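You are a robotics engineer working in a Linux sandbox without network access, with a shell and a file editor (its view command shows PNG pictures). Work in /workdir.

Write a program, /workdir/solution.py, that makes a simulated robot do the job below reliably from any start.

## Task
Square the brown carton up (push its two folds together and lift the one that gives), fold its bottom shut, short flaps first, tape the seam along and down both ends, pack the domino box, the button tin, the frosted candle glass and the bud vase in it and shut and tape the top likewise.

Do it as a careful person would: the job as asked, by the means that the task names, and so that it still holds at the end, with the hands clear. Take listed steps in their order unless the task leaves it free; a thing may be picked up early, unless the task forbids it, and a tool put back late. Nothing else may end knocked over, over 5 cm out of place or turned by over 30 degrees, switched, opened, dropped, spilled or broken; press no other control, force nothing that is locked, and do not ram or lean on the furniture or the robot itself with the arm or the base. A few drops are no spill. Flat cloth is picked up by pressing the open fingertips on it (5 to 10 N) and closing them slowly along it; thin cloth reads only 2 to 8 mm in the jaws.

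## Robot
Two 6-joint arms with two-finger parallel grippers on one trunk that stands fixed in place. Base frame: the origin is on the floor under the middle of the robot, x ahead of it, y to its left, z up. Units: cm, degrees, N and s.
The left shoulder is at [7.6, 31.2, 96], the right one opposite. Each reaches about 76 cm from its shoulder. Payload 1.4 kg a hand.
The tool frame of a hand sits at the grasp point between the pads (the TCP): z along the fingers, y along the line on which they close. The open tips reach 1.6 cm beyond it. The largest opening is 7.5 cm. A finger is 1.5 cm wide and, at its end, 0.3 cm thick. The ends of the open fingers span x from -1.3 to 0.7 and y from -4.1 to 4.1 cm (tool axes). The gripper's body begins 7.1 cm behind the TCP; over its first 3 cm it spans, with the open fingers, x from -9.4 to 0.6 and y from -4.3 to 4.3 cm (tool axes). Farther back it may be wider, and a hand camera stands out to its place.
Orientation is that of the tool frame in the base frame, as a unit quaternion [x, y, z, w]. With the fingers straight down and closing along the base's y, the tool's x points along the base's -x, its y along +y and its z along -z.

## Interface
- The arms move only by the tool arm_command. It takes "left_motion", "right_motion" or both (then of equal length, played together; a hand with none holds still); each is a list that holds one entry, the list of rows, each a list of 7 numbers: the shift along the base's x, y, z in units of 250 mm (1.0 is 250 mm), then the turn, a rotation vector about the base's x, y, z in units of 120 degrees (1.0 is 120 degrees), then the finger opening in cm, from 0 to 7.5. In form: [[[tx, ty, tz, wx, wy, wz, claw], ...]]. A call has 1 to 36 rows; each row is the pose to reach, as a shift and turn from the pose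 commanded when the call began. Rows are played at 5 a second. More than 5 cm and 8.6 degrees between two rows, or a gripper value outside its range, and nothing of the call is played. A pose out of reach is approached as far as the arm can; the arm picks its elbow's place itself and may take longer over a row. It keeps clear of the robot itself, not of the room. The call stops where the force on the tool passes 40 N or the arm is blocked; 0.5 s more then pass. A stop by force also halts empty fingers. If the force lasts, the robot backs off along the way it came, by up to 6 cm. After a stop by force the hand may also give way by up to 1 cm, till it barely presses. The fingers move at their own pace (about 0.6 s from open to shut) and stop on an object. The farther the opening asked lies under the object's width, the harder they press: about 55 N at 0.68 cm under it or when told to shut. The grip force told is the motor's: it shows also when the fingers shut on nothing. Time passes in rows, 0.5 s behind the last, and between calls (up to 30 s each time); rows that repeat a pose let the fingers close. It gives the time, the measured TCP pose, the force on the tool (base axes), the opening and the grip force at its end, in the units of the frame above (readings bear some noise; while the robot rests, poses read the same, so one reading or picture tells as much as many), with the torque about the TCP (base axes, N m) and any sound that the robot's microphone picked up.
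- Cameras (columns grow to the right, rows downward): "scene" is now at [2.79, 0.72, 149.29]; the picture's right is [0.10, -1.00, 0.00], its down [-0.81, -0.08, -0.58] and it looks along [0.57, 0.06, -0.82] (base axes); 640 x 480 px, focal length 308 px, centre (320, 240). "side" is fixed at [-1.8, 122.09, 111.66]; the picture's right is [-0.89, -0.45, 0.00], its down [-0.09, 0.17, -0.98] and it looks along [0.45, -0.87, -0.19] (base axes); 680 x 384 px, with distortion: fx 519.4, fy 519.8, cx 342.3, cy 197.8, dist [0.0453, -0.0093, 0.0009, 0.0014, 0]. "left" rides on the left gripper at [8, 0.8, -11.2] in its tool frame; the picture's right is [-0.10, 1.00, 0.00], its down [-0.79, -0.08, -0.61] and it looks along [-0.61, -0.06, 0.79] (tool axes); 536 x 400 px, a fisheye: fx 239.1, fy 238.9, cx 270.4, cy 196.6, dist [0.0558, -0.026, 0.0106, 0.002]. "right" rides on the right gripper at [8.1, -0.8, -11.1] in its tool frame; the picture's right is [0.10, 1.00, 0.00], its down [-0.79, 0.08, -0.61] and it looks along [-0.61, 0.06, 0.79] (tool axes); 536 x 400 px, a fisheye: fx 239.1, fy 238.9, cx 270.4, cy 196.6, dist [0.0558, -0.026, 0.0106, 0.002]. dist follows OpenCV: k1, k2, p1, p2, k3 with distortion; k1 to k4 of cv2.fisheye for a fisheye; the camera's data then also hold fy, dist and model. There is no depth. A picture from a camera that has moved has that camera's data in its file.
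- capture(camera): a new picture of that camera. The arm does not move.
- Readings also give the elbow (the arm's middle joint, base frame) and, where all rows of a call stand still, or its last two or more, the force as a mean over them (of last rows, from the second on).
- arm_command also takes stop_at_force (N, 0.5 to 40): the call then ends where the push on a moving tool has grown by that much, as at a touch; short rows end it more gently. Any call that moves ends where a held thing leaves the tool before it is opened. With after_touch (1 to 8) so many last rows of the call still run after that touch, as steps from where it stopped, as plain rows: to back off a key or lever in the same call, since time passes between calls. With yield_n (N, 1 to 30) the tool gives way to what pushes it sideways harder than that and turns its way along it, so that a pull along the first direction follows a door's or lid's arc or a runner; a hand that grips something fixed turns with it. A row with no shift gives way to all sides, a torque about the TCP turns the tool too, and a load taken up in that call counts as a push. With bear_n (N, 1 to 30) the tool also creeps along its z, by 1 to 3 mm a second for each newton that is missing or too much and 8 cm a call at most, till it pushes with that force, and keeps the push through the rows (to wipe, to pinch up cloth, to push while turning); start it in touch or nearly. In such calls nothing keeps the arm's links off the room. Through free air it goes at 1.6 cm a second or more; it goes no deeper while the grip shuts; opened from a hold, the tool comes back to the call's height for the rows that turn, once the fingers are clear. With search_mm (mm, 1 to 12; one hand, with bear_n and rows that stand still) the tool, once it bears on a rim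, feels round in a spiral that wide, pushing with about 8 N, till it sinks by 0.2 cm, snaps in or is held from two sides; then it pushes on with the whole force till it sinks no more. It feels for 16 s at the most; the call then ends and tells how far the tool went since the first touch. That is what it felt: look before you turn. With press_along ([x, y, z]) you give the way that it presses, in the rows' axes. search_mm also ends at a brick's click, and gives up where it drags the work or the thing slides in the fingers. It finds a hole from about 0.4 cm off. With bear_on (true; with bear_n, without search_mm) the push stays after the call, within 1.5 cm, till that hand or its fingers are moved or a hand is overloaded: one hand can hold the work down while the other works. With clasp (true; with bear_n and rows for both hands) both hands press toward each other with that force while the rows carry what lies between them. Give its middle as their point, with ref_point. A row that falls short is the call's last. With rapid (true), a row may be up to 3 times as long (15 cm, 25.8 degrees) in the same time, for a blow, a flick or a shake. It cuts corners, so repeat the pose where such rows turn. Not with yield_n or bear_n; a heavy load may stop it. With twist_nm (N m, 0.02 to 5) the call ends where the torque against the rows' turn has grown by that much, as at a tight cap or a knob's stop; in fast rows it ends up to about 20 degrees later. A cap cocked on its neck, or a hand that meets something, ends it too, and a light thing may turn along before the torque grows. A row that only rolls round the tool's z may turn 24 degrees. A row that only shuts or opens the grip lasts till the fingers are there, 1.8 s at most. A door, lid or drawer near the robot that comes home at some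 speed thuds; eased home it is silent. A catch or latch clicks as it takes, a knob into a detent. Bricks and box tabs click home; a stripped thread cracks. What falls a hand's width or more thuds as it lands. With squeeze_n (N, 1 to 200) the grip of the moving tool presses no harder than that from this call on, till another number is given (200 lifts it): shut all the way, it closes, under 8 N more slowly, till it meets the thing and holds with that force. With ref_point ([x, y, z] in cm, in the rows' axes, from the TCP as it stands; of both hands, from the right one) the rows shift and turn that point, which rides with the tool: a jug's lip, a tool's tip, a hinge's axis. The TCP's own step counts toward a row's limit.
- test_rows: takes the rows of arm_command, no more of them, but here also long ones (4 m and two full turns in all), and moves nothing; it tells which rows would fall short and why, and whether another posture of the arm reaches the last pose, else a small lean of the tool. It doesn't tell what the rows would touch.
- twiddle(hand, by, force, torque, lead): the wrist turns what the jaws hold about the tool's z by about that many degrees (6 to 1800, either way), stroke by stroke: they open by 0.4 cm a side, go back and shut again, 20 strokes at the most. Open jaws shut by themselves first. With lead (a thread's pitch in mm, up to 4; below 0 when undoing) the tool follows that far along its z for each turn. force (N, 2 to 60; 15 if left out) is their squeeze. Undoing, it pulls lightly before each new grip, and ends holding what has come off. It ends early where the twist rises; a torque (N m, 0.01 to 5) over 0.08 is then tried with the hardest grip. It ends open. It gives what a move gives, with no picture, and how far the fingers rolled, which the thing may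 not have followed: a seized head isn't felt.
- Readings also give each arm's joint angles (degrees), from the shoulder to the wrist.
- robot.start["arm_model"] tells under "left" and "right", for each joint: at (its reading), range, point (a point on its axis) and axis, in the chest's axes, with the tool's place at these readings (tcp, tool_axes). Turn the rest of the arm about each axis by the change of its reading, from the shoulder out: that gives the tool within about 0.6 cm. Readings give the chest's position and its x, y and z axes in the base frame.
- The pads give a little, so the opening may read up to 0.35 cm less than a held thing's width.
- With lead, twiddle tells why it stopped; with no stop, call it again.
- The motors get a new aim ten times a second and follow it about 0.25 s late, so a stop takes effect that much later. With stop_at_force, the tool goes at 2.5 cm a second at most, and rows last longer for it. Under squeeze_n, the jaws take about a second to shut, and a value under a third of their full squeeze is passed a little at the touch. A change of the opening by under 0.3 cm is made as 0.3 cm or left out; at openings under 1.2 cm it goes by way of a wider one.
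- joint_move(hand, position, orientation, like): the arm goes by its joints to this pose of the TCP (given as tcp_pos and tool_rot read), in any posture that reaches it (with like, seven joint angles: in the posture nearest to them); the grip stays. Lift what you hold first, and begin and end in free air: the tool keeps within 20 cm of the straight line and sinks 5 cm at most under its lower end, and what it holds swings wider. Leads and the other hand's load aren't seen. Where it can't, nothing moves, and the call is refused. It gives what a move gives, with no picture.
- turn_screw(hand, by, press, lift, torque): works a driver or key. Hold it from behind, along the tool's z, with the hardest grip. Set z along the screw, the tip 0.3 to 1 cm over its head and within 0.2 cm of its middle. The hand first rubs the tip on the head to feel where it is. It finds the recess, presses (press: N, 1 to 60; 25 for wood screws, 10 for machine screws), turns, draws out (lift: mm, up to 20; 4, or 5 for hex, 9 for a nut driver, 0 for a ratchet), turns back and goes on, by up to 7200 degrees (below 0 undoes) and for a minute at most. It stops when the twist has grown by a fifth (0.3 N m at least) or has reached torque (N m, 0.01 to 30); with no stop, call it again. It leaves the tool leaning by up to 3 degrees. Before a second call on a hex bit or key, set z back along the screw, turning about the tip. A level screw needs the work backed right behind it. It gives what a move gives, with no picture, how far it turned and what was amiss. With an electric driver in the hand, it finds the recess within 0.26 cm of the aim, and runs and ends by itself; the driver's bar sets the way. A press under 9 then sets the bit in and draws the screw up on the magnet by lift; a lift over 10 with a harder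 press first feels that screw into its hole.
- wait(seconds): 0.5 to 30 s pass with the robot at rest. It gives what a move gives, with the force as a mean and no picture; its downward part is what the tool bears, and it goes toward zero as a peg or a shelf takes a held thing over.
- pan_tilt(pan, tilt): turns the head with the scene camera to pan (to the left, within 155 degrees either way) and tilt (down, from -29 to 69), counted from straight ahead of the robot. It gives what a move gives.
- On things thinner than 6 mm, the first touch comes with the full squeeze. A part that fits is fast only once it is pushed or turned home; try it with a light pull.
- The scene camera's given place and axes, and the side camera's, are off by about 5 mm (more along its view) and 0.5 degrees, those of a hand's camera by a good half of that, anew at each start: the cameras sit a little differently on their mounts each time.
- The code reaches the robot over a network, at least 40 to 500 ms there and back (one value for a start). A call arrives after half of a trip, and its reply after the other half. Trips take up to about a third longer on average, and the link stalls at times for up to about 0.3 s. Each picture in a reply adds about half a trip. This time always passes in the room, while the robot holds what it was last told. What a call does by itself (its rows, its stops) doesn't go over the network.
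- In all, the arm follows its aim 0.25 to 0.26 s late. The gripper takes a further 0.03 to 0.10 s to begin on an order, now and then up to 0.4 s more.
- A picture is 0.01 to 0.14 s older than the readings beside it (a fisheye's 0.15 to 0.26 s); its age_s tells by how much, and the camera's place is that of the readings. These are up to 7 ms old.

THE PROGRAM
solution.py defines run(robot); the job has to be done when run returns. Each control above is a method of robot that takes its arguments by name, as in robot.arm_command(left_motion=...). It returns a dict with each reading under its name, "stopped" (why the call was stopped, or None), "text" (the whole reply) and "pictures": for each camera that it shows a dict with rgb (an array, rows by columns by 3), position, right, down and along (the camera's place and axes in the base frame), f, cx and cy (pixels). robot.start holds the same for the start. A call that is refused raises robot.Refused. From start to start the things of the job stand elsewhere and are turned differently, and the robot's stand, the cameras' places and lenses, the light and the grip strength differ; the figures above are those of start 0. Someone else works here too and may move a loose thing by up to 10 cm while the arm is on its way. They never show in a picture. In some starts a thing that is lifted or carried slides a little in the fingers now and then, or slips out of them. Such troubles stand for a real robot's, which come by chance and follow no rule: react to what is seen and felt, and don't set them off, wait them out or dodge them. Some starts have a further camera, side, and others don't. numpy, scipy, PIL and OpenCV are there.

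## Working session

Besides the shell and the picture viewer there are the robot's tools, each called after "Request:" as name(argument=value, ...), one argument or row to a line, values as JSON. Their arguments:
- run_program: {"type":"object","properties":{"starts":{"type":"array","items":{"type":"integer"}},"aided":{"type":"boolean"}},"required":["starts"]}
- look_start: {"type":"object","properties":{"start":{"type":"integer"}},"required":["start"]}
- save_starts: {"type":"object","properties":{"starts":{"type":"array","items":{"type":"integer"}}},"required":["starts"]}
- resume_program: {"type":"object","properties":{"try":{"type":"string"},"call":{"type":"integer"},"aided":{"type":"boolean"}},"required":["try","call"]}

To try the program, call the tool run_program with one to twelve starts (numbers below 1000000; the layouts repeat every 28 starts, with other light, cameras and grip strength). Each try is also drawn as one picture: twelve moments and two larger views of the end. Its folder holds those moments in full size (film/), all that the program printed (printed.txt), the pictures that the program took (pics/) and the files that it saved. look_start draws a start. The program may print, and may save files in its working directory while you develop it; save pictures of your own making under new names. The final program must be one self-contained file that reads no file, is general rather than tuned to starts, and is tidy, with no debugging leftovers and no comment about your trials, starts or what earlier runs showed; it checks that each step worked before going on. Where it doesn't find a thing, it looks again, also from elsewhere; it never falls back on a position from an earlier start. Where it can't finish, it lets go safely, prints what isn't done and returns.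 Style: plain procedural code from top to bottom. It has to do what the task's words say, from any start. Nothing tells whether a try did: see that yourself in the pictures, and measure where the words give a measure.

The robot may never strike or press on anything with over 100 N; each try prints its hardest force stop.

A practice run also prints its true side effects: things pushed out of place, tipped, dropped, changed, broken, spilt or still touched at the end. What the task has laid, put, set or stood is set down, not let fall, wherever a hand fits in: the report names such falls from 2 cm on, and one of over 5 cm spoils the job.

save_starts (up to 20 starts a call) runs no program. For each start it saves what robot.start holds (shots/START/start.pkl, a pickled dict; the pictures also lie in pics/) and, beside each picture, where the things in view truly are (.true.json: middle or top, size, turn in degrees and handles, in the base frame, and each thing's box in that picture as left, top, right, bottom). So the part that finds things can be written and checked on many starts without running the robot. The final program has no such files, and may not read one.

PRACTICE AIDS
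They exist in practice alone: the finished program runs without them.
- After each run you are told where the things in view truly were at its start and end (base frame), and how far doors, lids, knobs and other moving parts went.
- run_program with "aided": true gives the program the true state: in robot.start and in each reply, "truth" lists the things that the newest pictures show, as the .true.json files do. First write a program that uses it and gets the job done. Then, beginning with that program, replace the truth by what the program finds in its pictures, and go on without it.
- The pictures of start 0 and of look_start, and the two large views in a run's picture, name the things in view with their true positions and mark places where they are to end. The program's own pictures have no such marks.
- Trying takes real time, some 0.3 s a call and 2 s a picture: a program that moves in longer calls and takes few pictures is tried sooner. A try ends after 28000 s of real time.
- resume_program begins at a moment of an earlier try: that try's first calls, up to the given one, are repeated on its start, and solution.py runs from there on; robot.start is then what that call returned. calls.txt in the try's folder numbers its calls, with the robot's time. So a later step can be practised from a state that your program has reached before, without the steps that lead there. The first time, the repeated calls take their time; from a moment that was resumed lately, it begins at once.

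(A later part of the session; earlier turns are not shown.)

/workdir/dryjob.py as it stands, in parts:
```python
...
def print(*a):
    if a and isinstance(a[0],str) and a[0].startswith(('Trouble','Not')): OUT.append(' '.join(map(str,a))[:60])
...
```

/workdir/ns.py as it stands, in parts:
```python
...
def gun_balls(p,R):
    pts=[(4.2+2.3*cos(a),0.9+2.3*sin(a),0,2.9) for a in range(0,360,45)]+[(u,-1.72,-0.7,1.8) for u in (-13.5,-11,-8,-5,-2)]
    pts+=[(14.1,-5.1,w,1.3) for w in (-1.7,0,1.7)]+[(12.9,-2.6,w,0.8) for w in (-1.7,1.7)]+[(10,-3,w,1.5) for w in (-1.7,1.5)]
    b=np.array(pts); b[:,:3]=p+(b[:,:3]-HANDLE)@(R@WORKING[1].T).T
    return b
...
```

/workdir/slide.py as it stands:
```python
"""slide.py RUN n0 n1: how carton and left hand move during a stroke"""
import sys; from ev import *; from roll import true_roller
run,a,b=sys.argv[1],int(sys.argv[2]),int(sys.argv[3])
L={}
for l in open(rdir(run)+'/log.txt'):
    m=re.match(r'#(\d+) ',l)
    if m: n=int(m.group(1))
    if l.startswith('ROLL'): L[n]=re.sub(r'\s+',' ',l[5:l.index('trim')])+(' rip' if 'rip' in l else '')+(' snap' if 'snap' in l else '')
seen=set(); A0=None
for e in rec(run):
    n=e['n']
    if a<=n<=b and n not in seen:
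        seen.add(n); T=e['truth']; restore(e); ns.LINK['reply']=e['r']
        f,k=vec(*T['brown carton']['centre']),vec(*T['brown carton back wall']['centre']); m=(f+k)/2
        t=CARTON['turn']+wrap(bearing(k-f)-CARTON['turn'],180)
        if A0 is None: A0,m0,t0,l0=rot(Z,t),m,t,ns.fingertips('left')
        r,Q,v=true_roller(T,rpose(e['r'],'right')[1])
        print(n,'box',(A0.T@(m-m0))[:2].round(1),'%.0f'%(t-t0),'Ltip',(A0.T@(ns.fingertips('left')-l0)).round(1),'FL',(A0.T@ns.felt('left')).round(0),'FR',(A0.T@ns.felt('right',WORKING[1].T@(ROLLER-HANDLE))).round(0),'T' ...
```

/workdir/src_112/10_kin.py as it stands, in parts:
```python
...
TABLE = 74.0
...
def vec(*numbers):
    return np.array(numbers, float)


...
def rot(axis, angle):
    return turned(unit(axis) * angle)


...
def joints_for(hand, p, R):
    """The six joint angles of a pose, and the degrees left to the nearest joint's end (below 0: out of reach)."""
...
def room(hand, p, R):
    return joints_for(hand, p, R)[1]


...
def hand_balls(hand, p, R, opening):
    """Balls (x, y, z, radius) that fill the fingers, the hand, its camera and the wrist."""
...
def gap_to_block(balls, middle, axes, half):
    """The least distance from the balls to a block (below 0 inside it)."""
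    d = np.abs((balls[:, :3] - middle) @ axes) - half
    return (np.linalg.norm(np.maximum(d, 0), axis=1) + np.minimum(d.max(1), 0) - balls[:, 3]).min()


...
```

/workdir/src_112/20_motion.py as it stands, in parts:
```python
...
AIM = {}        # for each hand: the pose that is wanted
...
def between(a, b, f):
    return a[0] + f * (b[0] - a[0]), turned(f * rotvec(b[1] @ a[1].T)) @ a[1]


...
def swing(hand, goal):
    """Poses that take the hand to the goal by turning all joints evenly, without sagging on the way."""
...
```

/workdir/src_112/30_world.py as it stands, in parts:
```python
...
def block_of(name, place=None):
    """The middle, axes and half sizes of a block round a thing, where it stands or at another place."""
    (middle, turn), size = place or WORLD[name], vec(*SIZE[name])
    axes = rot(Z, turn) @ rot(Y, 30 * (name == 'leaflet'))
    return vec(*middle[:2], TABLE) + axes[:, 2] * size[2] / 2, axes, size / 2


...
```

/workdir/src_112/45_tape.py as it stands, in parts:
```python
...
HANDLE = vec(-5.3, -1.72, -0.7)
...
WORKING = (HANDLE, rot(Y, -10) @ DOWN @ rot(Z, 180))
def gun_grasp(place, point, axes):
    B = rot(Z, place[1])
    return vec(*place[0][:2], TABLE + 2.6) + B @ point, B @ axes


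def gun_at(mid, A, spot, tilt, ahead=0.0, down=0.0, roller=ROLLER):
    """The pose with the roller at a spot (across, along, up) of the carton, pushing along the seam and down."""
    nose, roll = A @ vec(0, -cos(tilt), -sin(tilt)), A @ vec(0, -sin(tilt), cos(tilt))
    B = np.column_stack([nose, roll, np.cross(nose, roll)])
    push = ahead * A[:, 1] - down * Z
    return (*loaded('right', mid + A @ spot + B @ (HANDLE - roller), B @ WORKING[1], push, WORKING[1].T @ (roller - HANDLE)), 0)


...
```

```bash
cd /workdir && ./py slide.py 112_start10 249 256 | cut -c1-120; echo; ./py slide.py 112_start10 450 457 | cut -c1-120; echo; ./py slide.py 112_start10 313 319 | cut -c1-120; awk '/^#379 /,/^#443 /' runs/112_start10/log.txt | grep -v '^#' | cut -c1-130 | tail -32
```

```text
249 box [0. 0.] 0 Ltip [0. 0. 0.] FL [-0.  0.  1.] FR [-0.  1.  0.] T [-39.4 -28.3   8.9] 
251 box [1.9 0. ] 8 Ltip [-36.9 -21.2  -1.7] FL [ 0.  0. -0.] FR [ 0. -0. -0.] T [ -0.5 -12.8  12. ] 
252 box [2. 0.] 8 Ltip [-36.3 -20.2 -12.4] FL [ -0.  -2. -18.] FR [-0. -0. -0.] T [ -0.5 -13.   12.1] 
253 box [2. 0.] 8 Ltip [-36.3 -20.2 -12.4] FL [ -0.  -2. -18.] FR [-1.  0. -0.] T [  0.3 -11.1   8.4] [-10.5 8.5 80. 0. 
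254 box [2. 0.] 8 Ltip [-36.3 -20.2 -12.4] FL [ -0.  -2. -18.] FR [-0.  0. -1.] T [  0.3 -11.5   8.5] [-10.5 8. 80. 0. 0
255 box [2. 0.] 8 Ltip [-36.3 -20.2 -12.4] FL [ -0.  -2. -18.] FR [-0.  0. -1.] T [  0.3 -11.5   8.6] 
256 box [2. 0.] 8 Ltip [-36.3 -20.2 -12.4] FL [ -1.  -2. -18.] FR [ 0. -0. -1.] T [  4.  -13.3   8.1] [-15. 7. 82. 0. 0.

450 box [0. 0.] 0 Ltip [0. 0. 0.] FL [-0. -0. -1.] FR [-0.  1.  0.] T [-41.8 -28.5  10.5] 
451 box [0. 0.] 0 Ltip [0. 0. 0.] FL [-0. -0. -1.] FR [-0.  1.  0.] T [-41.4 -28.   10.3] 
453 box [ 2.7 -1.2] 13 Ltip [-37.6 -19.6  -2.1] FL [ 0.  0. -0.] FR [-1.  0.  0.] T [ -2.1 -10.5  11. ] 
454 box [ 2.8 -1.7] 17 Ltip [-36.4 -17.9 -12.9] FL [ -2.  -3. -20.] FR [-1.  0.  0.] T [ -2.8 -10.   11.3] 
455 box [ 2.8 -1.7] 17 Ltip [-36.3 -17.9 -12.9] FL [ -2.  -3. -20.] FR [ 0.  0. -1.] T [ -1.8 -10.2   9.5] [-10.5 8.5 80
456 box [ 2.8 -1.7] 17 Ltip [-36.3 -17.9 -12.9] FL [ -2.  -3. -20.] FR [ 0.  0. -2.] T [ -1.8 -10.5   9.6] [-10.5 8. 80.
457 box [ 2.8 -1.7] 17 Ltip [-36.3 -17.9 -12.9] FL [ -2.  -3. -20.] FR [ 0.  0. -2.] T [ -1.8 -10.5   9.6] 

313 box [0. 0.] 0 Ltip [0. 0. 0.] FL [-0. -0. -1.] FR [-0.  1.  0.] T [-40.7 -29.8  10.3] 
315 box [ 1.3 -0.1] 5 Ltip [-37.2 -20.9  -2. ] FL [0. 1. 0.] FR [-0. -0. -1.] T [  0.2 -13.1  12.1] 
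316 box [ 1.3 -0. ] 6 Ltip [-36.4 -19.4 -12.7] FL [ -1.  -3. -19.] FR [-1. -0. -0.] T [  0.2 -13.4  12.2] 
317 box [ 1.3 -0. ] 6 Ltip [-36.4 -19.4 -12.7] FL [ -1.  -3. -19.] FR [-0. -0. -0.] T [  1.1 -11.1   8.5] [-10.5 8.5 80.
318 box [ 1.3 -0. ] 6 Ltip [-36.4 -19.4 -12.7] FL [ -1.  -3. -19.] FR [-0. -0. -1.] T [  1.  -11.6   8.6] [-10.5 8. 80. 
319 box [ 1.3 -0. ] 6 Ltip [-36.4 -19.4 -12.7] FL [ -1.  -3. -19.] FR [-0. -0. -1.] T [  1.1 -11.6   8.6] 
ROLL [-12.6   1.6  84.    7.    0. ] -> [ -0.5 -11.   -0.1] trim [ 0.3  0.  -1.2] [' [-0.   0.   0.2]']
ROLL [-12.6   2.8  84.    7.    0. ] -> [ -0.4 -11.    1.5] trim [ 0.5  0.  -1.2] ['rip [-0.   0.   0.2]']
ROLL [-12.6   3.5  84.    7.    0. ] -> [ -0.2 -11.    2.2] trim [ 0.6  0.  -1.2] [' [-0.   0.   0.2]']
ROLL [-12.6   4.2  84.    7.    0. ] -> [ -0.1 -11.    2.9] trim [ 0.6  0.  -1.2] [' [-0.   0.   0.2]']
ROLL [-12.6   4.9  84.    7.    0. ] -> [  0.  -11.1   3.6] trim [ 0.6  0.  -1.2] [' [-0.   0.   0.2]']
ROLL [-12.6   4.9  83.    1.5   0. ] -> [  0.4 -12.    3.8] trim [ 0.4  0.  -1.2] [' [-0.   0.   0.2]']
ROLL [-12.6   5.7  83.    1.5   0. ] -> [  0.4 -12.3   3.7] trim [ 0.3  0.  -1.2] [' [0.  0.3 0.3]']
ROLL [-12.6   6.5  83.    1.5   0. ] -> [  0.4 -12.3   4.9] trim [ 0.1  0.  -1.2] [' [0.  0.3 0.3]']
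ROLL [-12.6   7.3  83.    1.5   0. ] -> [  0.4 -11.8   6.3] trim [-0.1  0.  -1.2] [' [0.  0.3 0.3]']
ROLL [-9.6  6.9 80.   0.   0.5] -> [  0.2 -12.    6.6] trim [-0.1  1.  -1.2] [' [0.  0.3 0.3]']
ROLL [-9.6  6.9 80.   0.   0.5] -> [ 0.3 -9.9  6.7] trim [-0.3  1.1 -1.2] [' [0.  0.3 0.3]']
ROLL [-10.2   6.7  77.    0.    4. ] -> [ 0.  -9.5  6.5] trim [-0.3  0.7 -1.2] [' [0.  0.3 0.3]']
ROLL [-10.    6.7  75.    0.    8. ] -> [-0.1 -9.4  6.3] trim [-0.3  0.3 -1.2] [' [0.  0.3 0.3]']
ROLL [-7.5  6.7 73.   0.   9. ] -> [-0.  -8.5  6.1] trim [-0.3  0.9 -1.2] [' [0.  0.3 0.3]']
ROLL [-3.   6.7 72.   0.   9. ] -> [-0.2 -3.1  6.1] trim [-0.2  1.  -1.2] [' [0.  0.3 0.3]']
MARK half 415 t=837
     wall 88.0 bot 90 90 90 - [46.8  0.5 86.6] 77.6
     wall 88.0 bot 88 90 90 - [46.7  0.5 86.6] 78.0
ROLL [ 3.   6.7 55.   0.   9. ] -> [-0.3  3.4  5.9] trim [-0.1  0.8 -1.2] ['snap [-0.4  0.4  0.4]']
ROLL [ 7.   6.7 46.   0.   9. ] -> [-0.1  6.9  6.3] trim [-0.   0.8 -1.2] [' [-0.9  0.8  0.4]']
ROLL [10.2  6.7 41.   0.   8. ] -> [ 0.2 10.3  6.6] trim [-0.1  0.8 -1.2] [' [-1.   0.9  0.4]']
     wall 88.0 bot 52 90 91 - [46.7  0.4 86.6] 78.0
ROLL [11.   6.7 40.   0.   3. ] -> [ 0.2 12.5  5.7] trim [-0.2  0.8 -1.2] [' [-0.9  0.8  0.4]']
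ROLL [14.2  6.9 38.   0.   0. ] -> [ 0.8 14.7  7.5] trim [-0.5  0.4 -1.2] [' [-0.9  0.8 -0.2]']
ROLL [14.2  3.8 38.   0.   0. ] -> [ 0.3 14.3  4.1] trim [-0.6  0.4 -1.4] [' [-0.9  0.8 -0.2]']
ROLL [13.4  3.4 38.   0.   0. ] -> [ 0.3 13.4  3.9] trim [-0.8  0.3 -1.7] [' [-0.9  0.8 -0.2]']
ROLL [12.6  3.3 38.  -3.   0. ] -> [ 0.1 12.3  3.8] trim [-0.8  0.3 -2. ] [' [-0.9  0.8 -0.2]']
ROLL [12.6  3.3 38.  -7.   0. ] -> [ 0.1 12.   3.9] trim [-0.9  0.3 -2.3] [' [-0.9  0.8 -0.2]']
ROLL [12.6  1.5 41.  -7.   0. ] -> [ 0.3 11.9  2.1] trim [-1.   0.3 -2.5] [' [-0.9  0.8 -0.2]']
ROLL [12.6  0.2 41.  -7.   0. ] -> [ 0.2 11.9  0.5] trim [-1.   0.3 -2.5] [' [-0.9  0.8 -0.2]']
     wall 87.4 bot 52 53 90 - [46.9  0.4 86.6] 77.2
MARK 13 seal  442 t=909
```

```bash
cd /workdir && cat ns.py | head -80; cat dryjob.py | head -120; wc -l dry.py
```

```text
"""offline namespace with the current src"""
import glob,json,pickle
exec(''.join(open(f).read() for f in sorted(glob.glob('/workdir/src/*.py'))))
from tl import rdir,load,pics,bgr,gam,pin,rec,truth,flat_of,mont
np.set_printoptions(suppress=True,linewidth=200,precision=2)
def rpose(r,h): return vec(*r[h+'_tcp_pos']),Rotation.from_quat(r[h+'_tool_rot']).as_matrix()
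def gun_balls(p,R):
    pts=[(4.2+2.3*cos(a),0.9+2.3*sin(a),0,2.9) for a in range(0,360,45)]+[(u,-1.72,-0.7,1.8) for u in (-13.5,-11,-8,-5,-2)]
    pts+=[(14.1,-5.1,w,1.3) for w in (-1.7,0,1.7)]+[(12.9,-2.6,w,0.8) for w in (-1.7,1.7)]+[(10,-3,w,1.5) for w in (-1.7,1.5)]
    b=np.array(pts); b[:,:3]=p+(b[:,:3]-HANDLE)@(R@WORKING[1].T).T
    return b
def balls(h,P): return np.vstack([hand_balls(h,*P[:2],P[2]),arm_balls(h,*P[:2])])
def bgap(a,b): return float((np.linalg.norm(a[:,None,:3]-b[None,:,:3],axis=2)-a[:,None,3]-b[None,:,3]).min())
exec(open('/workdir/dry.py').read())
import time
OUT=[]; EDG={}
def dev_begin(r): pass
def call(*a,**k): pass
def look(): pass
def look_for(*a): EDGES.update(EDG)
def calibrate(): pass
def seen_aside(*a): return 0*Z
def grip(hand,w,f=30):
    AIM[hand]=(*AIM[hand][:2],w); return max(w,0.3)
def opening(hand): return AIM[hand][2] or (HANDLING[CUR[0]][0] if CUR[0] else 0.3)
def tape_missing(*a): return 0
def withdraw(): OUT.append('WITHDRAW')
def print(*a):
    if a and isinstance(a[0],str) and a[0].startswith(('Trouble','Not')): OUT.append(' '.join(map(str,a))[:60])
import pickle; LEAF=pickle.load(open('/workdir/leaf.pkl','rb'))
def see_carton():
    CARTON.update(GUESSES[-1] if GUESSES else {}); GUESSES.clear(); st=CARTON['stance']
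    z=TABLE+(0.4 if abs(CARTON['shear'])>80 else 7.6 if st is LYING else 11.35 if st is ON_END else 5.2 if CARTON['shut'] else 12.6)
    CARTON['mid']=vec(*CARTON['mid'][:2],z)
    WORLD['carton']=(CARTON['mid'],CARTON['turn']); SIZE['carton']=(25.2,37.4,1.0) if abs(CARTON['shear'])>80 else (15.7,22.7,17.8)
    return CARTON['mid'],rot(Z,CARTON['turn'])
def picture(c): return None
def fit_carton(pic,start): return 1,1,start
def roller_astray(*a): return 0*Z
def tips(h): return AIM[h][0]
CUR=[None]
def wrapf(n):
    f=globals()[n]
    def g(*a,**k):
        OUT.append(n[:2]+':'+CUR[0][:4] if n=='set_down' else 'draw:'+a[0][:4] if n=='draw_nearer' else 'drag')
        return f(*a,**k)
    globals()[n]=g
for n in ('set_down','draw_nearer','drag'): wrapf(n)
_take=take
def take(hand,name,p,R):
    CUR[0]=name; return _take(hand,name,p,R)
_move=move
def move(*a,**k):
    n=len(TRACK); r=_move(*a,**k)
    fs=inspect.stack(0)
    for i in range(n,len(TRACK)):
        t=list(TRACK[i]); t[0]=[f.function for f in fs[1:6]]; t[5]=[fs[1].lineno]; t.append(CUR[0]); TRACK[i]=t
    return r
def audit():
    o={}
    def put(k,v,t):
        k=(k,[f for f in t[0] if f not in('go','squeeze','grip','rise','pinch')][0])
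        if v<o.get(k,(99,))[0]: o[k]=(v,t[5][0])
    for t in TRACK[::1]:
        tag,A,dev,W,held,line,cur=t
        B={h:allballs(h,A[h]) for h in SIDE}
        gunwork=any(f in tag for f in('move_gun','seal')) or held
        if held and 'tape' in tag: B['right']=np.vstack([B['right'],gun_balls(*A['right'][:2])])
        b=np.vstack(list(B.values())); low=b[b[:,2]-b[:,3]<96]
        if dev>17 and 'put_in' not in tag or dev>20: put('dev',-dev,t)
        if min(room(h,*A[h][:2]) for h in SIDE)<1: put('room',min(room(h,*A[h][:2]) for h in SIDE),t)
        if len(low):
          for n,(m,yw) in W.items():
            if n==cur and any(f in tag for f in('take','set_down','put_in','rise','lower','let_go')) or 'draw_nearer' in tag and n in('button tin','domino box'): continue
            if n=='carton' and (not any(f in tag for f in('pack','seal')) or 'put_in' in tag or 'tape' in tag): continue
            if n=='tape gun':
                if not gunwork: put(n,bgap(low,gun_lying((m,yw))),t)
            elif n=='leaflet': put(n,gap_to_block(low,*block_of(n)),t)
            else: put(n,gap_to_block(low,vec(*m[:2],TABLE+SIZE[n][2]/2),rot(Z,yw),vec(*SIZE[n])/2),t)
        if np.linalg.norm(A['left'][0]-A['right'][0])<45: put('arms',bgap(B['left'],B['right'])+1.2,t)
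        put('wall',(b[:,1]-b[:,3]).min()-EDGES['right']+3.3,t)
        put('trunk',min(gap_to_trunk(hand_balls(h,*A[h])) for h in SIDE)+1.9,t)
    return ['%s/%s@%d %.1f'%(k[0][:9],k[1],l,v) for k,(v,l) in o.items() if v<1.5]
def setup(s):
    T=truth(s); c,yaw=flat_of(s)
    sh=T.get('tall shaker',{}).get('centre') or list(vec(*T['short shaker']['centre'])+(4,-14,0))
    d,e=round((sh[0]-31.5)/5)*5,round((sh[1]-26)/5)*5
    table(d,e); EDG.update(EDGES); reset(); OUT.clear()
    WORLD['leaflet']=LEAF[s]; PACKED.clear(); PLACES.clear(); TRIED.clear()
    for n in THINGS: WORLD[n]=(vec(*T[n]['centre']),0 if is_round(n) else T[n]['yaw'])
    A=rot(Z,yaw+90)
    CARTON.clear(); CARTON.update(mid=c-7.5*A[:,1],turn=yaw+90,shear=-FLAT,stance=LYING,shut=False,flaps=[0,0,0,0]); see_carton()
    return d,e
if __name__=='__main__':
  for s in map(int,sys.argv[1:]):
    de=setup(s); t=time.time()
    try: run(None); r='ok'
    except Trouble as x: r=str(x)
    _print(s,de,r,'%.0fs'%(time.time()-t),*[o for o in OUT if o!='se:tape'],'|',', '.join(audit()),flush=True)
59 dry.py
```

```bash
cd /workdir && cat > t8.py <<'E'
from ev import *
import ns
def sag(p,R,ang): return p,R@rot(Y,ang)
def path(start,goals):
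    ns.AIM['right']=start; out=[]
    for kind,g in goals:
        way=swing('right',g) if kind=='s' else [g]
        for w in way:
            a=ns.AIM['right']
            out+=[between(a,w,f) for f in (0.25,0.5,0.75,1)]
            ns.AIM['right']=w
    return out
cases=[((46,0),76,12.6,(41,-52+0),33),((48.3,-4.5),71.5,12.6,(32,-47),20),((46,-4),72,12.6,(47,-58),30),((46,0),76,12.6,(47,-48),30),((43.1,2),78,5.2,(32,-47),20),((48,-5),72,5.2,(47,-58),30),((48,2),78,5.2,(47,-48),30)]
for m,turn,h,g,gt in cases:
    mid=vec(*m,TABLE+h); A=rot(Z,turn)
    p,R=gun_grasp((vec(*g)-(rot(Z,gt)@HANDLE)[:2],gt),*WORKING); start=(p+22*Z,R,0)
    blk=(mid+2.7*Z,A,vec(8,11.4,7.8))
    o=[]
    for name,goals in (('now',[('s',gun_at(mid,A,vec(0,-15,14),80))]),
                       ('side',[('s',gun_at(mid,A,vec(-13,-13,15),78)),('l',gun_at(mid,A,vec(0,-14,15),80))]),
                       ('high',[('s',gun_at(mid,A,vec(-6,-13,19),74)),('l',gun_at(mid,A,vec(0,-14,15),80))])):
        P=path(start,goals)
        gaps=[min(gap_to_block(gun_balls(*sag(p,R,a)),*blk) for p,R in P) for a in (0,-10)]
        lf=min(gap_to_block(np.vstack([gun_balls(p,R),hand_balls('right',p,R,2)]),*block_of('leaflet',(vec(63.5 if g[0]<35 else 78,-2),0))) for p,R in P)
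        o.append('%s %.1f %.1f room %.0f leaf %.1f'%(name,*gaps,min(room('right',*q) for q in P),lf))
    print(m,h,g,' | '.join(o))
E
./py t8.py
```

```text
(46, 0) 12.6 (41, -52) now -0.5 -0.7 room -12 leaf 25.5 | side 1.8 1.7 room -10 leaf 26.7 | high 1.8 1.7 room -12 leaf 26.7
(48.3, -4.5) 12.6 (32, -47) now -0.2 -0.3 room -10 leaf 11.5 | side 1.8 1.7 room -10 leaf 12.7 | high 1.8 1.7 room -10 leaf 12.7
(46, -4) 12.6 (47, -58) now 0.4 0.3 room -16 leaf 25.3 | side 3.2 3.0 room -10 leaf 26.6 | high 3.2 3.1 room -13 leaf 26.6
(46, 0) 12.6 (47, -48) now -0.4 -0.5 room -12 leaf 23.8 | side 1.8 1.7 room -10 leaf 25.0 | high 1.8 1.7 room -13 leaf 24.5
(43.1, 2) 5.2 (32, -47) now 1.6 1.5 room 6 leaf 10.8 | side 3.6 3.4 room 6 leaf 12.1 | high 3.9 3.8 room 6 leaf 12.1
(48, -5) 5.2 (47, -58) now 1.7 1.5 room -4 leaf 19.6 | side 3.6 3.3 room -4 leaf 20.9 | high 3.9 3.8 room -4 leaf 20.9
(48, 2) 5.2 (47, -48) now 1.2 1.1 room -12 leaf 19.5 | side 3.4 3.3 room -10 leaf 20.7 | high 3.4 3.3 room -10 leaf 20.7
```

```bash
cd /workdir && cat > t9.py <<'E'
from ev import *
cases=[((46,0),76,12.6),((48,0),80,12.6),((46.4,1.4),84,12.6),((48,-5.5),70.5,12.6),((46,-4),72,12.6),((43.1,2),78,5.2),((48,-4),72,5.2),((48,2),78,5.2)]
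steps=[(-10,-13,12,72),(-6.5,-13,9,76),(-6.5,-13,9,80),(0,-15,7,82),(0,-14.5,7,76),(0,-14.5,0.4,84),(0,-14.5,-0.8,84),(0,-12.6,5.6,84),(0,-12.6,7,83),(0,-9.6,6.9,80)]
print(steps)
for m,turn,h in cases:
    mid=vec(*m,TABLE+h); A=rot(Z,turn)
    o=[]
    for s in steps:
        p,R,_=gun_at(mid,A,vec(*s[:3]),s[3]); q,r=joints_for('right',p,R)
        o.append('%3.0f/%3.0f'%(r,q[2]-13.76))
    print(m,turn,h,' '.join(o))
E
./py t9.py; grep -n -B12 -A2 'arm was blocked' runs/112_start19/log.txt | grep -E 'ROLL|IN|blocked' | cut -c1-200 | tail -22
```

```text
[(-10, -13, 12, 72), (-6.5, -13, 9, 76), (-6.5, -13, 9, 80), (0, -15, 7, 82), (0, -14.5, 7, 76), (0, -14.5, 0.4, 84), (0, -14.5, -0.8, 84), (0, -12.6, 5.6, 84), (0, -12.6, 7, 83), (0, -9.6, 6.9, 80)]
(46, 0) 76 12.6  22/ 54  25/ 53  23/ 44  11/ 21  31/ 43  28/ 43  28/ 46  27/ 37  24/ 34  32/ 55
(48, 0) 80 12.6  18/ 34  21/ 33   4/ 14 -10/  0   8/ 18   3/ 13  10/ 20 -10/  0 -10/  0  28/ 39
(46.4, 1.4) 84 12.6  17/ 29  19/ 29 -10/  0 -10/  0   4/ 14  -5/  5   6/ 16 -10/  0 -10/  0  26/ 37
(48, -5.5) 70.5 12.6  20/ 55  23/ 55  22/ 46  17/ 27  29/ 47  26/ 47  26/ 50  27/ 42  28/ 39  30/ 58
(46, -4) 72 12.6  21/ 60  24/ 60  22/ 52  26/ 36  30/ 52  27/ 53  27/ 56  28/ 48  28/ 46  31/ 62
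(43.1, 2) 78 5.2  23/ 79  26/ 77  25/ 70  29/ 55  32/ 67  29/ 64  29/ 65  30/ 63  30/ 62  33/ 76
(48, -4) 72 5.2  21/ 73  24/ 71  22/ 64  27/ 48  30/ 62  27/ 58  27/ 59  27/ 57  28/ 56  31/ 72
(48, 2) 78 5.2  23/ 64  25/ 60  24/ 52  17/ 27  31/ 48  28/ 41  28/ 43  28/ 41  29/ 40  32/ 59
775-ROLL [12.6  0.3 46.  -6.   0. ] -> [-0.1 12.7  0. ] trim [-1.2  0.2 -1.7] [' [ 1.3 -0.7  0.2]']
776:#404 t=713 | R [ 22.6  -0.8 103. ] e[-3.5  1.7 -2. ] r[ 1. 10.  9.] F[13.  5. -0.] g2.19 stopped in row 3 (right hand): the arm was blocked; the commanded pose is now the measured ['heard: snap']
777-IN seal:1647 tape:1285 go:1204
778:Trouble: stopped in row 3 (right hand): the arm was blocked; the commanded pose is now the measured one
1604-ROLL [13.4  3.4 38.   0.   0. ] -> [ 0.3 13.7  3.6] trim [-0.8  0.1 -1.2] [' [ 1.5 -0.3  0.3]']
1606-ROLL [12.6  3.3 38.  -3.   0. ] -> [ 0.6 13.4  3.2] trim [-1.   0.1 -1.2] ['snap, rip [ 1.5 -0.3  0.3]']
1608-ROLL [12.6  3.3 38.  -7.   0. ] -> [ 0.2 13.2  3.2] trim [-1.1  0.1 -1.1] [' [ 1.5 -0.3  0.3]']
1610-ROLL [12.6  1.5 41.  -7.   0. ] -> [ 0.1 13.   1.5] trim [-1.2  0.1 -1.1] ['rip [ 1.5 -0.3  0.3]']
1612-ROLL [12.6  0.2 41.  -7.   0. ] -> [-0.2 13.  -0.2] trim [-1.1  0.1 -0.9] ['snap, rip [ 1.5 -0.3  0.3]']
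1614-ROLL [12.6  0.3 46.  -6.   0. ] -> [-0.2 12.8  0.2] trim [-1.   0.1 -0.9] [' [ 1.5 -0.3  0.3]']
1615:#820 t=1481 | R [24.5  2.4 96. ] e[-4.2  1.9 -2.4] r[ 0.  9. 10.] F[11.  2.  1.] g2.19 stopped in row 3 (right hand): the arm was blocked; the commanded pose is now the measured ['heard: snap']
1616-IN seal:1647 tape:1285 go:1204
1617:Trouble: stopped in row 3 (right hand): the arm was blocked; the commanded pose is now the measured one
1728-ROLL [13.4  3.4 38.   0.   0. ] -> [ 0.4 13.7  3.7] trim [-0.8 -0.  -1.2] [' [ 1.5 -0.3  0.7]']
1730-ROLL [12.6  3.3 38.  -3.   0. ] -> [ 0.8 13.4  3.3] trim [-1.1 -0.  -1.2] ['rip [ 1.5 -0.3  0.7]']
1732-ROLL [12.6  3.3 38.  -7.   0. ] -> [ 0.2 13.1  2.9] trim [-1.2 -0.  -1. ] [' [ 1.5 -0.3  0.7]']
1734-ROLL [12.6  1.5 41.  -7.   0. ] -> [ 0.3 13.   1.9] trim [-1.3 -0.  -1.2] ['rip [ 1.5 -0.3  0.7]']
1736-ROLL [12.6  0.2 41.  -7.   0. ] -> [-0.3 13.  -0.3] trim [-1.2 -0.  -1. ] ['snap, rip [ 1.5 -0.3  0.7]']
1738-ROLL [12.6  0.3 46.  -6.   0. ] -> [-0.2 12.9  0. ] trim [-1.1 -0.  -1. ] [' [ 1.5 -0.3  0.7]']
1739:#889 t=1609 | R [24.7  3.  95.9] e[-4.2  2.1 -2.4] r[ 0.  9. 10.] F[10. -1.  2.] g2.19 stopped in row 3 (right hand): the arm was blocked; the commanded pose is now the measured ['heard: snap']
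1740-IN seal:1647 tape:1285 go:1204
1741:Trouble: stopped in row 3 (right hand): the arm was blocked; the commanded pose is now the measured one
```

```bash
cd /workdir && sed -n 1008p solution.py; awk '/MARK bent/,/^#125 /' runs/112_start9/log.txt | cut -c1-260; grep -B6 -m1 'arm was blocked' runs/112_start19/log.txt | cut -c1-260; awk '/MARK bent/,/^#1[0-9][0-9] capture/' runs/112_start2/log.txt | head -12| cut -c1-260
```

```text
    move(left=[astride(*flap, 0, roll=roll) for roll in (13, 26, 38, 50)], speed=6, turn=25); angles()
MARK bent 117 t=209
#118 t=213 | L [ 41.4   8.6 104.1] e[-0.1 -0.1 -0.2] r[ 0.  1. -1.] F[-0.  1.  1.] g7.50 | R [51.1 -3.5 97.3] e[ 0.6 -0.   0.8] r[ 1. -2.  0.] F[-1.  0. -2.] g0.32  
#119 t=214 | L [41.3  8.8 97.2] e[-0.1  0.2 -0.1] r[0. 0. 0.] F[ 0. -0.  0.] g7.50  
#120 t=217 | L [41.4  8.2 97.1] e[-0.1  0.5 -0.2] r[0. 0. 1.] F[-0. -0.  0.] g2.04  
#121 t=218 | L [41.3  7.7 97.2] e[-0.1  0.  -0.1] r[-0.  0. -0.] F[0. 0. 0.] g0.26  
     wall 89.7 bot -1 -4 1 -1 [42.  -3.2 87.5] 0.4
#122 t=222 | L [42.9  2.2 98.2] e[ 1.4 -0.8  3. ] r[-21.  -2.   7.] F[ 5.  8. -2.] g0.28 stopped in row 12 (left hand): the arm was blocked; the commanded pose is now the measured 
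IN open_carton:1586 fold_first:1008
Trouble: stopped in row 12 (left hand): the arm was blocked; the commanded pose is now the measured one
#123 t=226 | L [ 39.6   1.8 103.4] e[ 0.  -0.6 -0.6] r[ 1.  1. -1.] F[-1.  0.  1.] g2.46 | R [ 49.2 -10.8 105.6] e[ 1.  -1.5  1.6] r[ 1. -1. -3.] F[ 1.  6. -6.] g2.52  
#124 t=230 | L [ 29.7  42.  106. ] e[-0.3  0.  -0. ] r[ 1. -0. -1.] F[ 0. -1. -0.] g7.50 | R [ 31.3 -43.7 108.1] e[ 1.3 -1.7  2.1] r[-3. -2. -0.] F[ 2.  1. -9.] g7.50  
#125 joint_move 
MARK bent 90 t=158
#91 t=162 | L [ 41.4   6.2 104.2] e[ 0.  -0.1 -0.2] r[ 0.  0. -1.] F[-0.  0.  1.] g7.50 | R [50.7 -5.3 97.2] e[0.2 0.6 0.8] r[ 2. -2.  1.] F[-1. -1. -1.] g0.26  
#92 t=163 | L [41.2  6.2 97.4] e[-0.2 -0.   0. ] r[-0. -0.  0.] F[ 1. -0. -1.] g7.50  
#93 t=166 | L [41.2  5.6 97.1] e[-0.2  0.3 -0.2] r[1. 1. 1.] F[ 0. -1.  0.] g2.02  
#94 t=168 | L [41.1  5.4 97.1] e[-0.3  0.1 -0.2] r[1. 1. 0.] F[ 1. -0. -0.] g0.29  
     wall 87.8 bot -1 -4 -2 -1 [41.3 -6.5 87.6] 0.0
#95 t=172 | L [42.3 -0.  97.6] e[ 0.9 -0.7  2.5] r[-17.  -2.   6.] F[ 4.  6. -1.] g0.32 stopped in row 12 (left hand): the arm was blocked; the commanded pose is now the measured 
MARK bent 127 t=222
#128 t=225 | L [ 41.5   8.6 104.6] e[ 0.1 -0.   0.2] r[-0.  0. -1.] F[ 1.  0. -0.] g7.50 | R [50.7 -3.2 97. ] e[0.1 0.3 0.6] r[ 1. -2.  1.] F[-1. -1. -1.] g0.33  
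#129 t=226 | L [41.4  8.7 97.3] e[-0.1  0.   0. ] r[0. 0. 0.] F[ 0. -0. -0.] g7.50  
#130 t=229 | L [41.4  7.9 97.4] e[-0.   0.2  0. ] r[1. 0. 1.] F[ 0. -1. -0.] g2.13  
#131 t=230 | L [41.4  7.9 97.4] e[-0.   0.3  0. ] r[1. 0. 1.] F[ 1. -1. -1.] g0.27  
     wall 88.6 bot -1 -3 2 -0 [42.  -3.2 87.2] 0.4
#132 t=234 | L [41.5  3.  95.6] e[ 0.1 -0.   0.4] r[-1.  0.  1.] F[ 1.  0. -0.] g0.27  
     wall 94.0 bot -1 -6 48 -0 [42.1 -4.1 87.1] 4.5
#133 t=236 | L [ 41.5   5.5 104.1] e[ 0.1  0.1 -0. ] r[ 0. -0.  0.] F[-1. -0.  0.] g3.99  
     wall 79.9 bot -1 -5 22 -0 [42.  -2.2 87.1] -8.6
#134 t=240 | L [45.9 10.  97.7] e[-0.3  0.3 -0.5] r[1. 1. 0.] F[ 0. -0.  1.] g3.99 | R [50.6 -3.3 97.2] e[0.4 0.2 0.7] r[ 2. -1.  1.] F[-0. -0. -2.] g0.33  
#135 t=241 | L [46.1  7.  97.6] e[ 0.2  0.8 -0.2] r[1. 0. 1.] F[-0. -2. -0.] g3.96 | R [50.6 -3.3 97.2] e[0.4 0.2 0.7] r[ 2. -1.  1.] F[-0. -0. -2.] g0.33  
```

```bash
cd /workdir && cat > t10.py <<'E'
import sys; from ev import *
run=sys.argv[1]; ns_=[int(a) for a in sys.argv[2:]]
seen=set()
for e in rec(run):
    n=e['n']
    if n in ns_ and n not in seen:
        seen.add(n); T=e['truth']
        print(n,'L',e['r']['left_tcp_pos'],'R',e['r']['right_tcp_pos'])
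        for k in e['fresh']:
            if 'carton' in k and 'top' not in k: print('   ',k[13:],T[k]['centre'],T[k].get('now'),T[k].get('yaw'),T[k].get('tilt'))
E
./py t10.py 112_start9 121 122 | cut -c1-150; grep -n 'bot ' runs/112_start9/log.txt | sed -n 16,22p; ./py t10.py 112_start19 94 95 | cut -c1-150
```

```text
121 L [41.3, 7.68, 97.2] R [51.08, -3.54, 97.15]
     [34.4, -3.2, 88.2] None -89.0 96
187:     wall 47.7 bot -9 -2 0 -1 [40.9 -2.2 87.8] -41.0
189:     wall 125.5 bot 1 -2 0 -1 [42.5 -2.1 88. ] 36.2
191:     wall 77.0 bot -1 -4 0 -1 [41.8 -1.2 87.2] -11.2
194:     wall 73.4 bot -1 -4 0 -1 [42.  -0.9 87.3] -15.9
200:     wall 89.7 bot -1 -4 1 -1 [42.  -3.2 87.5] 0.4
210:     wall 81.5 bot 0 -1 8 -1
214:     wall 74.4 bot 0 -1 8 -1 [45.2 -6.8 86.7] -11.2
94 L [41.08, 5.41, 97.1] R [50.65, -5.43, 97.21]
     [33.7, -6.5, 88.7] None -88.0 98Traceback (most recent call last):
  File "/workdir/t10.py", line 10, in <module>
    if 'carton' in k and 'top' not in k: print('   ',k[13:],T[k]['centre'],T[k].get('now'),T[k].get('yaw'),T[k].get('tilt'))
                                                            ~~~~^^^^^^^^^^
KeyError: 'centre'
Traceback (most recent call last):
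  File "/workdir/t10.py", line 10, in <module>
    if 'carton' in k and 'top' not in k: print('   ',k[13:],T[k]['centre'],T[k].get('now'),T[k].get('yaw'),T[k].get('tilt'))
                                                            ~~~~^^^^^^^^^^
KeyError: 'centre'
```

```bash
cd /workdir && sed -i "s/if 'carton' in k and 'top' not in k/if 'carton' in k and 'top' not in k and 'inside' not in k/" t10.py; ./py t10.py 112_start9 121 122 | cut -c1-150;  ./py t10.py 112_start19 94 95 | cut -c1-150; for r in 109_start7 109_start14 109_start8 109_start10 112_start10 112_start1 112_start15 112_start2 112_start19; do echo $r; awk '/MARK bent/{f=1} f&&/wall/{print; n++} n==3{exit}' runs/$r/log.txt; done
```

```text
121 L [41.3, 7.68, 97.2] R [51.08, -3.54, 97.15]
     [34.4, -3.2, 88.2] None -89.0 96
    back bottom flap [50.8, -3.1, 95.5] -3.6 None None
    left bottom flap [42.8, 8.0, 95.8] 0.8 None None
    left wall [42.0, 8.0, 87.4] 89.7 None None
    back wall [49.7, -3.1, 86.7] 90.3 None None
    front bottom flap [35.2, -3.1, 97.1] -1.3 None None
    right bottom flap [43.0, -14.3, 96.0] -0.7 None None
    right wall [42.2, -14.4, 87.6] 89.7 None None
122 L [42.85, 2.21, 98.22] R [51.68, -5.37, 98.14]
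     [35.6, -6.8, 88.2] None -94.0 93
    back bottom flap [51.6, -5.0, 96.5] -6.6 None None
    left bottom flap [44.5, 3.3, 97.2] 22.6 None None
    left wall [43.8, 5.7, 89.3] 104.7 None None
    back wall [50.7, -3.9, 87.8] 75.3 None None
    front bottom flap [36.1, -7.9, 97.0] 0.4 None None
    right bottom flap [42.9, -17.5, 95.1] -0.7 None None
    right wall [42.5, -16.4, 86.7] 104.7 None None
94 L [41.08, 5.41, 97.1] R [50.65, -5.43, 97.21]
     [33.7, -6.5, 88.7] None -88.0 98
    back bottom flap [50.4, -6.4, 95.3] -3.9 None None
    left bottom flap [42.1, 4.9, 96.0] -2.1 None None
    back wall [48.9, -6.5, 86.5] 92.2 None None
    left wall [40.9, 4.7, 87.6] 87.8 None None
    front bottom flap [34.9, -6.4, 97.5] -1.2 None None
    right bottom flap [42.9, -17.7, 96.0] -0.8 None None
    right wall [41.7, -17.7, 87.6] 87.8 None None
95 L [42.28, -0.03, 97.64] R [51.24, -6.55, 97.99]
     [34.9, -10.1, 87.8] None -91.0 93
    back bottom flap [51.0, -7.7, 95.9] -9.0 None None
    left bottom flap [43.2, 0.4, 96.0] 26.2 None None
    left wall [42.5, 2.5, 88.0] 101.2 None None
    back wall [50.0, -7.3, 87.1] 78.8 None None
    front bottom flap [35.3, -10.5, 96.7] -0.5 None None
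    right bottom flap [42.8, -20.3, 95.4] -0.8 None None
    right wall [42.4, -19.9, 86.9] 101.2 None None
109_start7
     wall 86.3 bot -1 -3 2 -0 [42.1 -5.  87.2] -0.7
     wall 78.2 bot -2 -1 23 0 [42.7 -4.1 86.6] -18.6
     wall 77.7 bot -3 1 23 0 [43.  -4.2 86.7] -17.8
109_start14
     wall 92.2 bot 2 -4 0 -0 [41.6 -3.  87.5] 1.9
     wall 96.0 bot 2 -6 48 -0 [42.  -3.7 87.2] 4.1
     wall 80.4 bot -1 -4 22 -0 [41.7 -1.8 87.4] -10.5
109_start8
     wall 89.0 bot 0 -5 1 -0 [42.2 -2.6 87. ] 0.7
     wall 90.1 bot 0 -5 50 -0 [42.5 -3.3 87. ] 1.5
     wall 80.4 bot -1 -6 23 -0 [42.5 -2.  86.8] -8.2
109_start10
     wall 92.2 bot 1 -4 0 -0 [42.3 -2.2 86.6] 3.3
     wall 91.3 bot 1 -4 48 -0 [42.4 -2.3 86.6] 2.2
     wall 90.2 bot 1 -4 22 -0 [42.2 -2.2 86.6] 1.1
112_start10
     wall 91.2 bot 1 -4 1 -0 [41.5 -2.1 86.7] 3.4
     wall 90.3 bot 1 -5 49 -0 [41.6 -2.3 86.6] 2.2
     wall 83.3 bot -0 -5 23 -0 [41.5 -1.5 86.7] -4.9
112_start1
     wall 90.3 bot -1 -4 0 -0
     wall 91.9 bot -1 -5 49 -0
     wall 80.7 bot -1 -6 23 -0
112_start15
     wall 88.1 bot -2 1 2 -1 [42.3 -2.5 86.8] 4.1
     wall 88.9 bot -1 -0 50 -1 [42.4 -2.8 86.7] 4.5
     wall 80.2 bot -1 -1 23 -1 [42.2 -1.7 86.7] -4.1
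112_start2
     wall 88.6 bot -1 -3 2 -0 [42.  -3.2 87.2] 0.4
     wall 94.0 bot -1 -6 48 -0 [42.1 -4.1 87.1] 4.5
     wall 79.9 bot -1 -5 22 -0 [42.  -2.2 87.1] -8.6
112_start19
     wall 87.8 bot -1 -4 -2 -1 [41.3 -6.5 87.6] 0.0
     wall 74.2 bot -2 -1 - -1 [ 43.5 -11.8  86.6] -13.1
     wall 70.4 bot -1 -1 8 -1 [ 43.6 -11.7  86.9] -16.2
```

```bash
cd /workdir && grep -v '^#' runs/112_start19/log.txt | awk '/MARK 17/{f=1} /MARK 18/{f=0} f' | cut -c1-200 | head -60; grep -h 'hand sees' runs/112_start*/log.txt | grep -v gun | sort | cut -c1-80
```

```text
MARK 17 pack bud vase 483 t=872
    see 7498/0.95 (1) [41.9 -7.7 79.1] turn -2.1 shear -2.0 flaps [0.0, -4.0, -2.0, 2.0] ERR [ 0.3 -0.4 -0.1] -0.9 max 1.1
     wall 87.5 bot - - 90 - top -0 0 -1 0
    look vase [0.5, -0.4]; glass [0.2, -0.6]; tall [0.7, 0.3] -2; short [0.7, 0.4] -0; gun [-0.1, -0.3] -0
pack hold [(2.37, 'right', (50, 48, 0.0, 0, 0))]
hand sees bud vase 8.8 [2.  3.9] 0.0
IN 
Trouble: the bud vase is not where it was
MARK 17 pack bud vase 489 t=886
    see 7494/0.94 (1) [41.9 -7.7 79.1] turn -2.1 shear -2.0 flaps [0.0, -4.0, -2.0, 2.0] ERR [ 0.3 -0.5 -0.1] -0.9 max 1.2
     wall 87.5 bot - - 90 - top -0 0 -1 0
    look vase [0.5, -0.4]; glass [0.2, -0.6]; tall [0.7, 0.3] -2; short [0.7, 0.4] -0; gun [-0.3, -0.3] -0
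pack hold [(2.37, 'right', (50, 48, 0.0, 0, 0))]
hand sees bud vase 9.0 [1.4 3.4] 0.0
width bud vase 33.3
    bud vase c=[67.3, -12.4, 77.9] y=-130.0 t=12
IN 
Trouble: the bud vase was missed
MARK 17 pack bud vase 497 t=902
    see 7495/0.96 (1) [41.9 -7.7 79.1] turn -2.6 shear -2.0 flaps [0.0, -4.0, -2.0, 2.0] ERR [ 0.2 -0.4 -0.1] -1.5 max 1.2
     wall 87.5 bot - - 90 - top -0 0 -1 0
    look vase [0.5, -0.4]; glass [0.2, -0.6]; tall [0.7, 0.3] -3; short [0.7, 0.4] -0; gun [-0.2, -0.2] -0
pack hold [(2.37, 'right', (50, 48, 0.0, 0, 0))]
hand sees bud vase 8.6 [2.  3.8] 0.0
width bud vase 46.0
    bud vase c=[67.2, -13.2, 77.6] y=-125.0 t=0
IN 
Trouble: the bud vase was missed
MARK 17 pack bud vase 505 t=919
    see 7481/0.98 (1) [41.9 -7.7 79.1] turn -2.2 shear -2.0 flaps [0.0, -4.0, -2.0, 2.0] ERR [ 0.2 -0.4 -0.1] -1.1 max 1.1
     wall 87.5 bot - - 90 - top -0 0 -1 0
    look vase [0.4, -0.4]; glass [0.2, -0.6]; tall [0.7, 0.3] -2; short [0.7, 0.4] -0; gun [-0.2, -0.4] -0
pack hold [(2.37, 'right', (50, 48, 0.0, 0, 0))]
hand sees bud vase 8.1 [3.2 4.5] 0.0
width bud vase 30.1
    bud vase c=[68.4, -13.0, 77.9] y=-128.0 t=11
     wall 87.5 bot 90 90 - 90 top -0 0 -1 0 [41.6 -7.2 79.2] 0.0
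    bud vase c=[44.1, -2.2, 96.1] y=-92.0 t=16
     wall 87.5 bot 90 90 90 90 top -0 0 - 0 [41.6 -7.2 79.2] 0.0
    bud vase c=[46.1, 0.2, 81.9] y=-93.0 t=17
     wall 87.5 bot 90 90 90 90 top -0 -1 - 0 [41.6 -7.2 79.2] 0.0
    bud vase c=[46.6, 0.5, 78.7] y=-94.0 t=17
     wall 87.5 bot 90 90 - 90 top -0 -1 -2 0 [41.9 -7.1 79.2] -1.1
    bud vase c=[47.3, -0.2, 78.3] y=-86.0 t=0
MARK 17 pack bud vase 520 t=948
    see 7491/0.98 (1) [42.1 -7.5 79.1] turn -3.0 shear -2.0 flaps [-2.0, -4.0, -2.0, 2.0] ERR [ 0.3 -0.4 -0.1] -0.8 max 1.1
     wall 87.5 bot - - 90 - top -0 -1 -2 0
hand sees bud vase 6.4 [ 0.3 -0.8] 0.0
hand sees bud vase 6.4 [-0.1 -1. ] 0.0
hand sees bud vase 7.5 [-0.4 -0.1] 0.0
hand sees bud vase 7.6 [0.7 1.1] 0.0
hand sees bud vase 8.1 [3.2 4.5] 0.0
hand sees bud vase 8.3 [ 0.3 -0.2] 0.0
hand sees bud vase 8.6 [2.  3.8] 0.0
hand sees bud vase 8.8 [2.  3.9] 0.0
hand sees bud vase 8.9 [2.6 0. ] 0.0
hand sees bud vase 9.0 [1.4 3.4] 0.0
hand sees bud vase 9.0 [2.  0.4] 0.0
hand sees button tin 3.7 [0. 0.] -15.0
hand sees button tin 3.9 [-0.4  0.2] -7.5
hand sees button tin 5.1 [ 1.6 -0.8] 6.0
hand sees button tin 5.6 [0.2 0.8] 3.0
hand sees button tin 5.8 [-0.1  0.1] -12.0
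hand sees button tin 6.3 [ 1.5 -0.4] -6.8
hand sees button tin 6.9 [ 1.4 -1.1] -3.0
hand sees button tin 7.0 [0.1 0.4] -6.0
hand sees button tin 7.4 [1.6 0. ] 6.8
hand sees domino box 4.7 [-0.5  0.3] -3.0
hand sees domino box 5.5 [-1.8  0. ] -2.2
hand sees domino box 6.1 [ 0.1 -0.2] 0.0
hand sees domino box 6.3 [1.2 0.8] 6.0
hand sees domino box 6.5 [-0.2  0.1] 0.0
hand sees domino box 7.2 [0.7 1.2] 9.0
hand sees domino box 7.7 [ 1.6 -0.4] -2.2
hand sees domino box 7.8 [1.4 0. ] 3.8
hand sees frosted candle glass -0.5 [ 0.3 -1.1] 0.0
hand sees frosted candle glass -0.9 [ 0.3 -1.2] 0.0
hand sees frosted candle glass 0.6 [ 0.4 -0.3] 0.0
hand sees frosted candle glass 0.7 [ 0.3 -0.4] 0.0
hand sees frosted candle glass 1.5 [0.6 0.4] 0.0
hand sees frosted candle glass 1.7 [1.2 2.4] 0.0
hand sees frosted candle glass 3.1 [3.  1.6] 0.0
hand sees frosted candle glass 3.5 [1.2 0.8] 0.0
hand sees frosted candle glass 5.1 [3.2 1.6] 0.0
hand sees frosted candle glass 7.3 [-0.4 -0.4] 0.0
```

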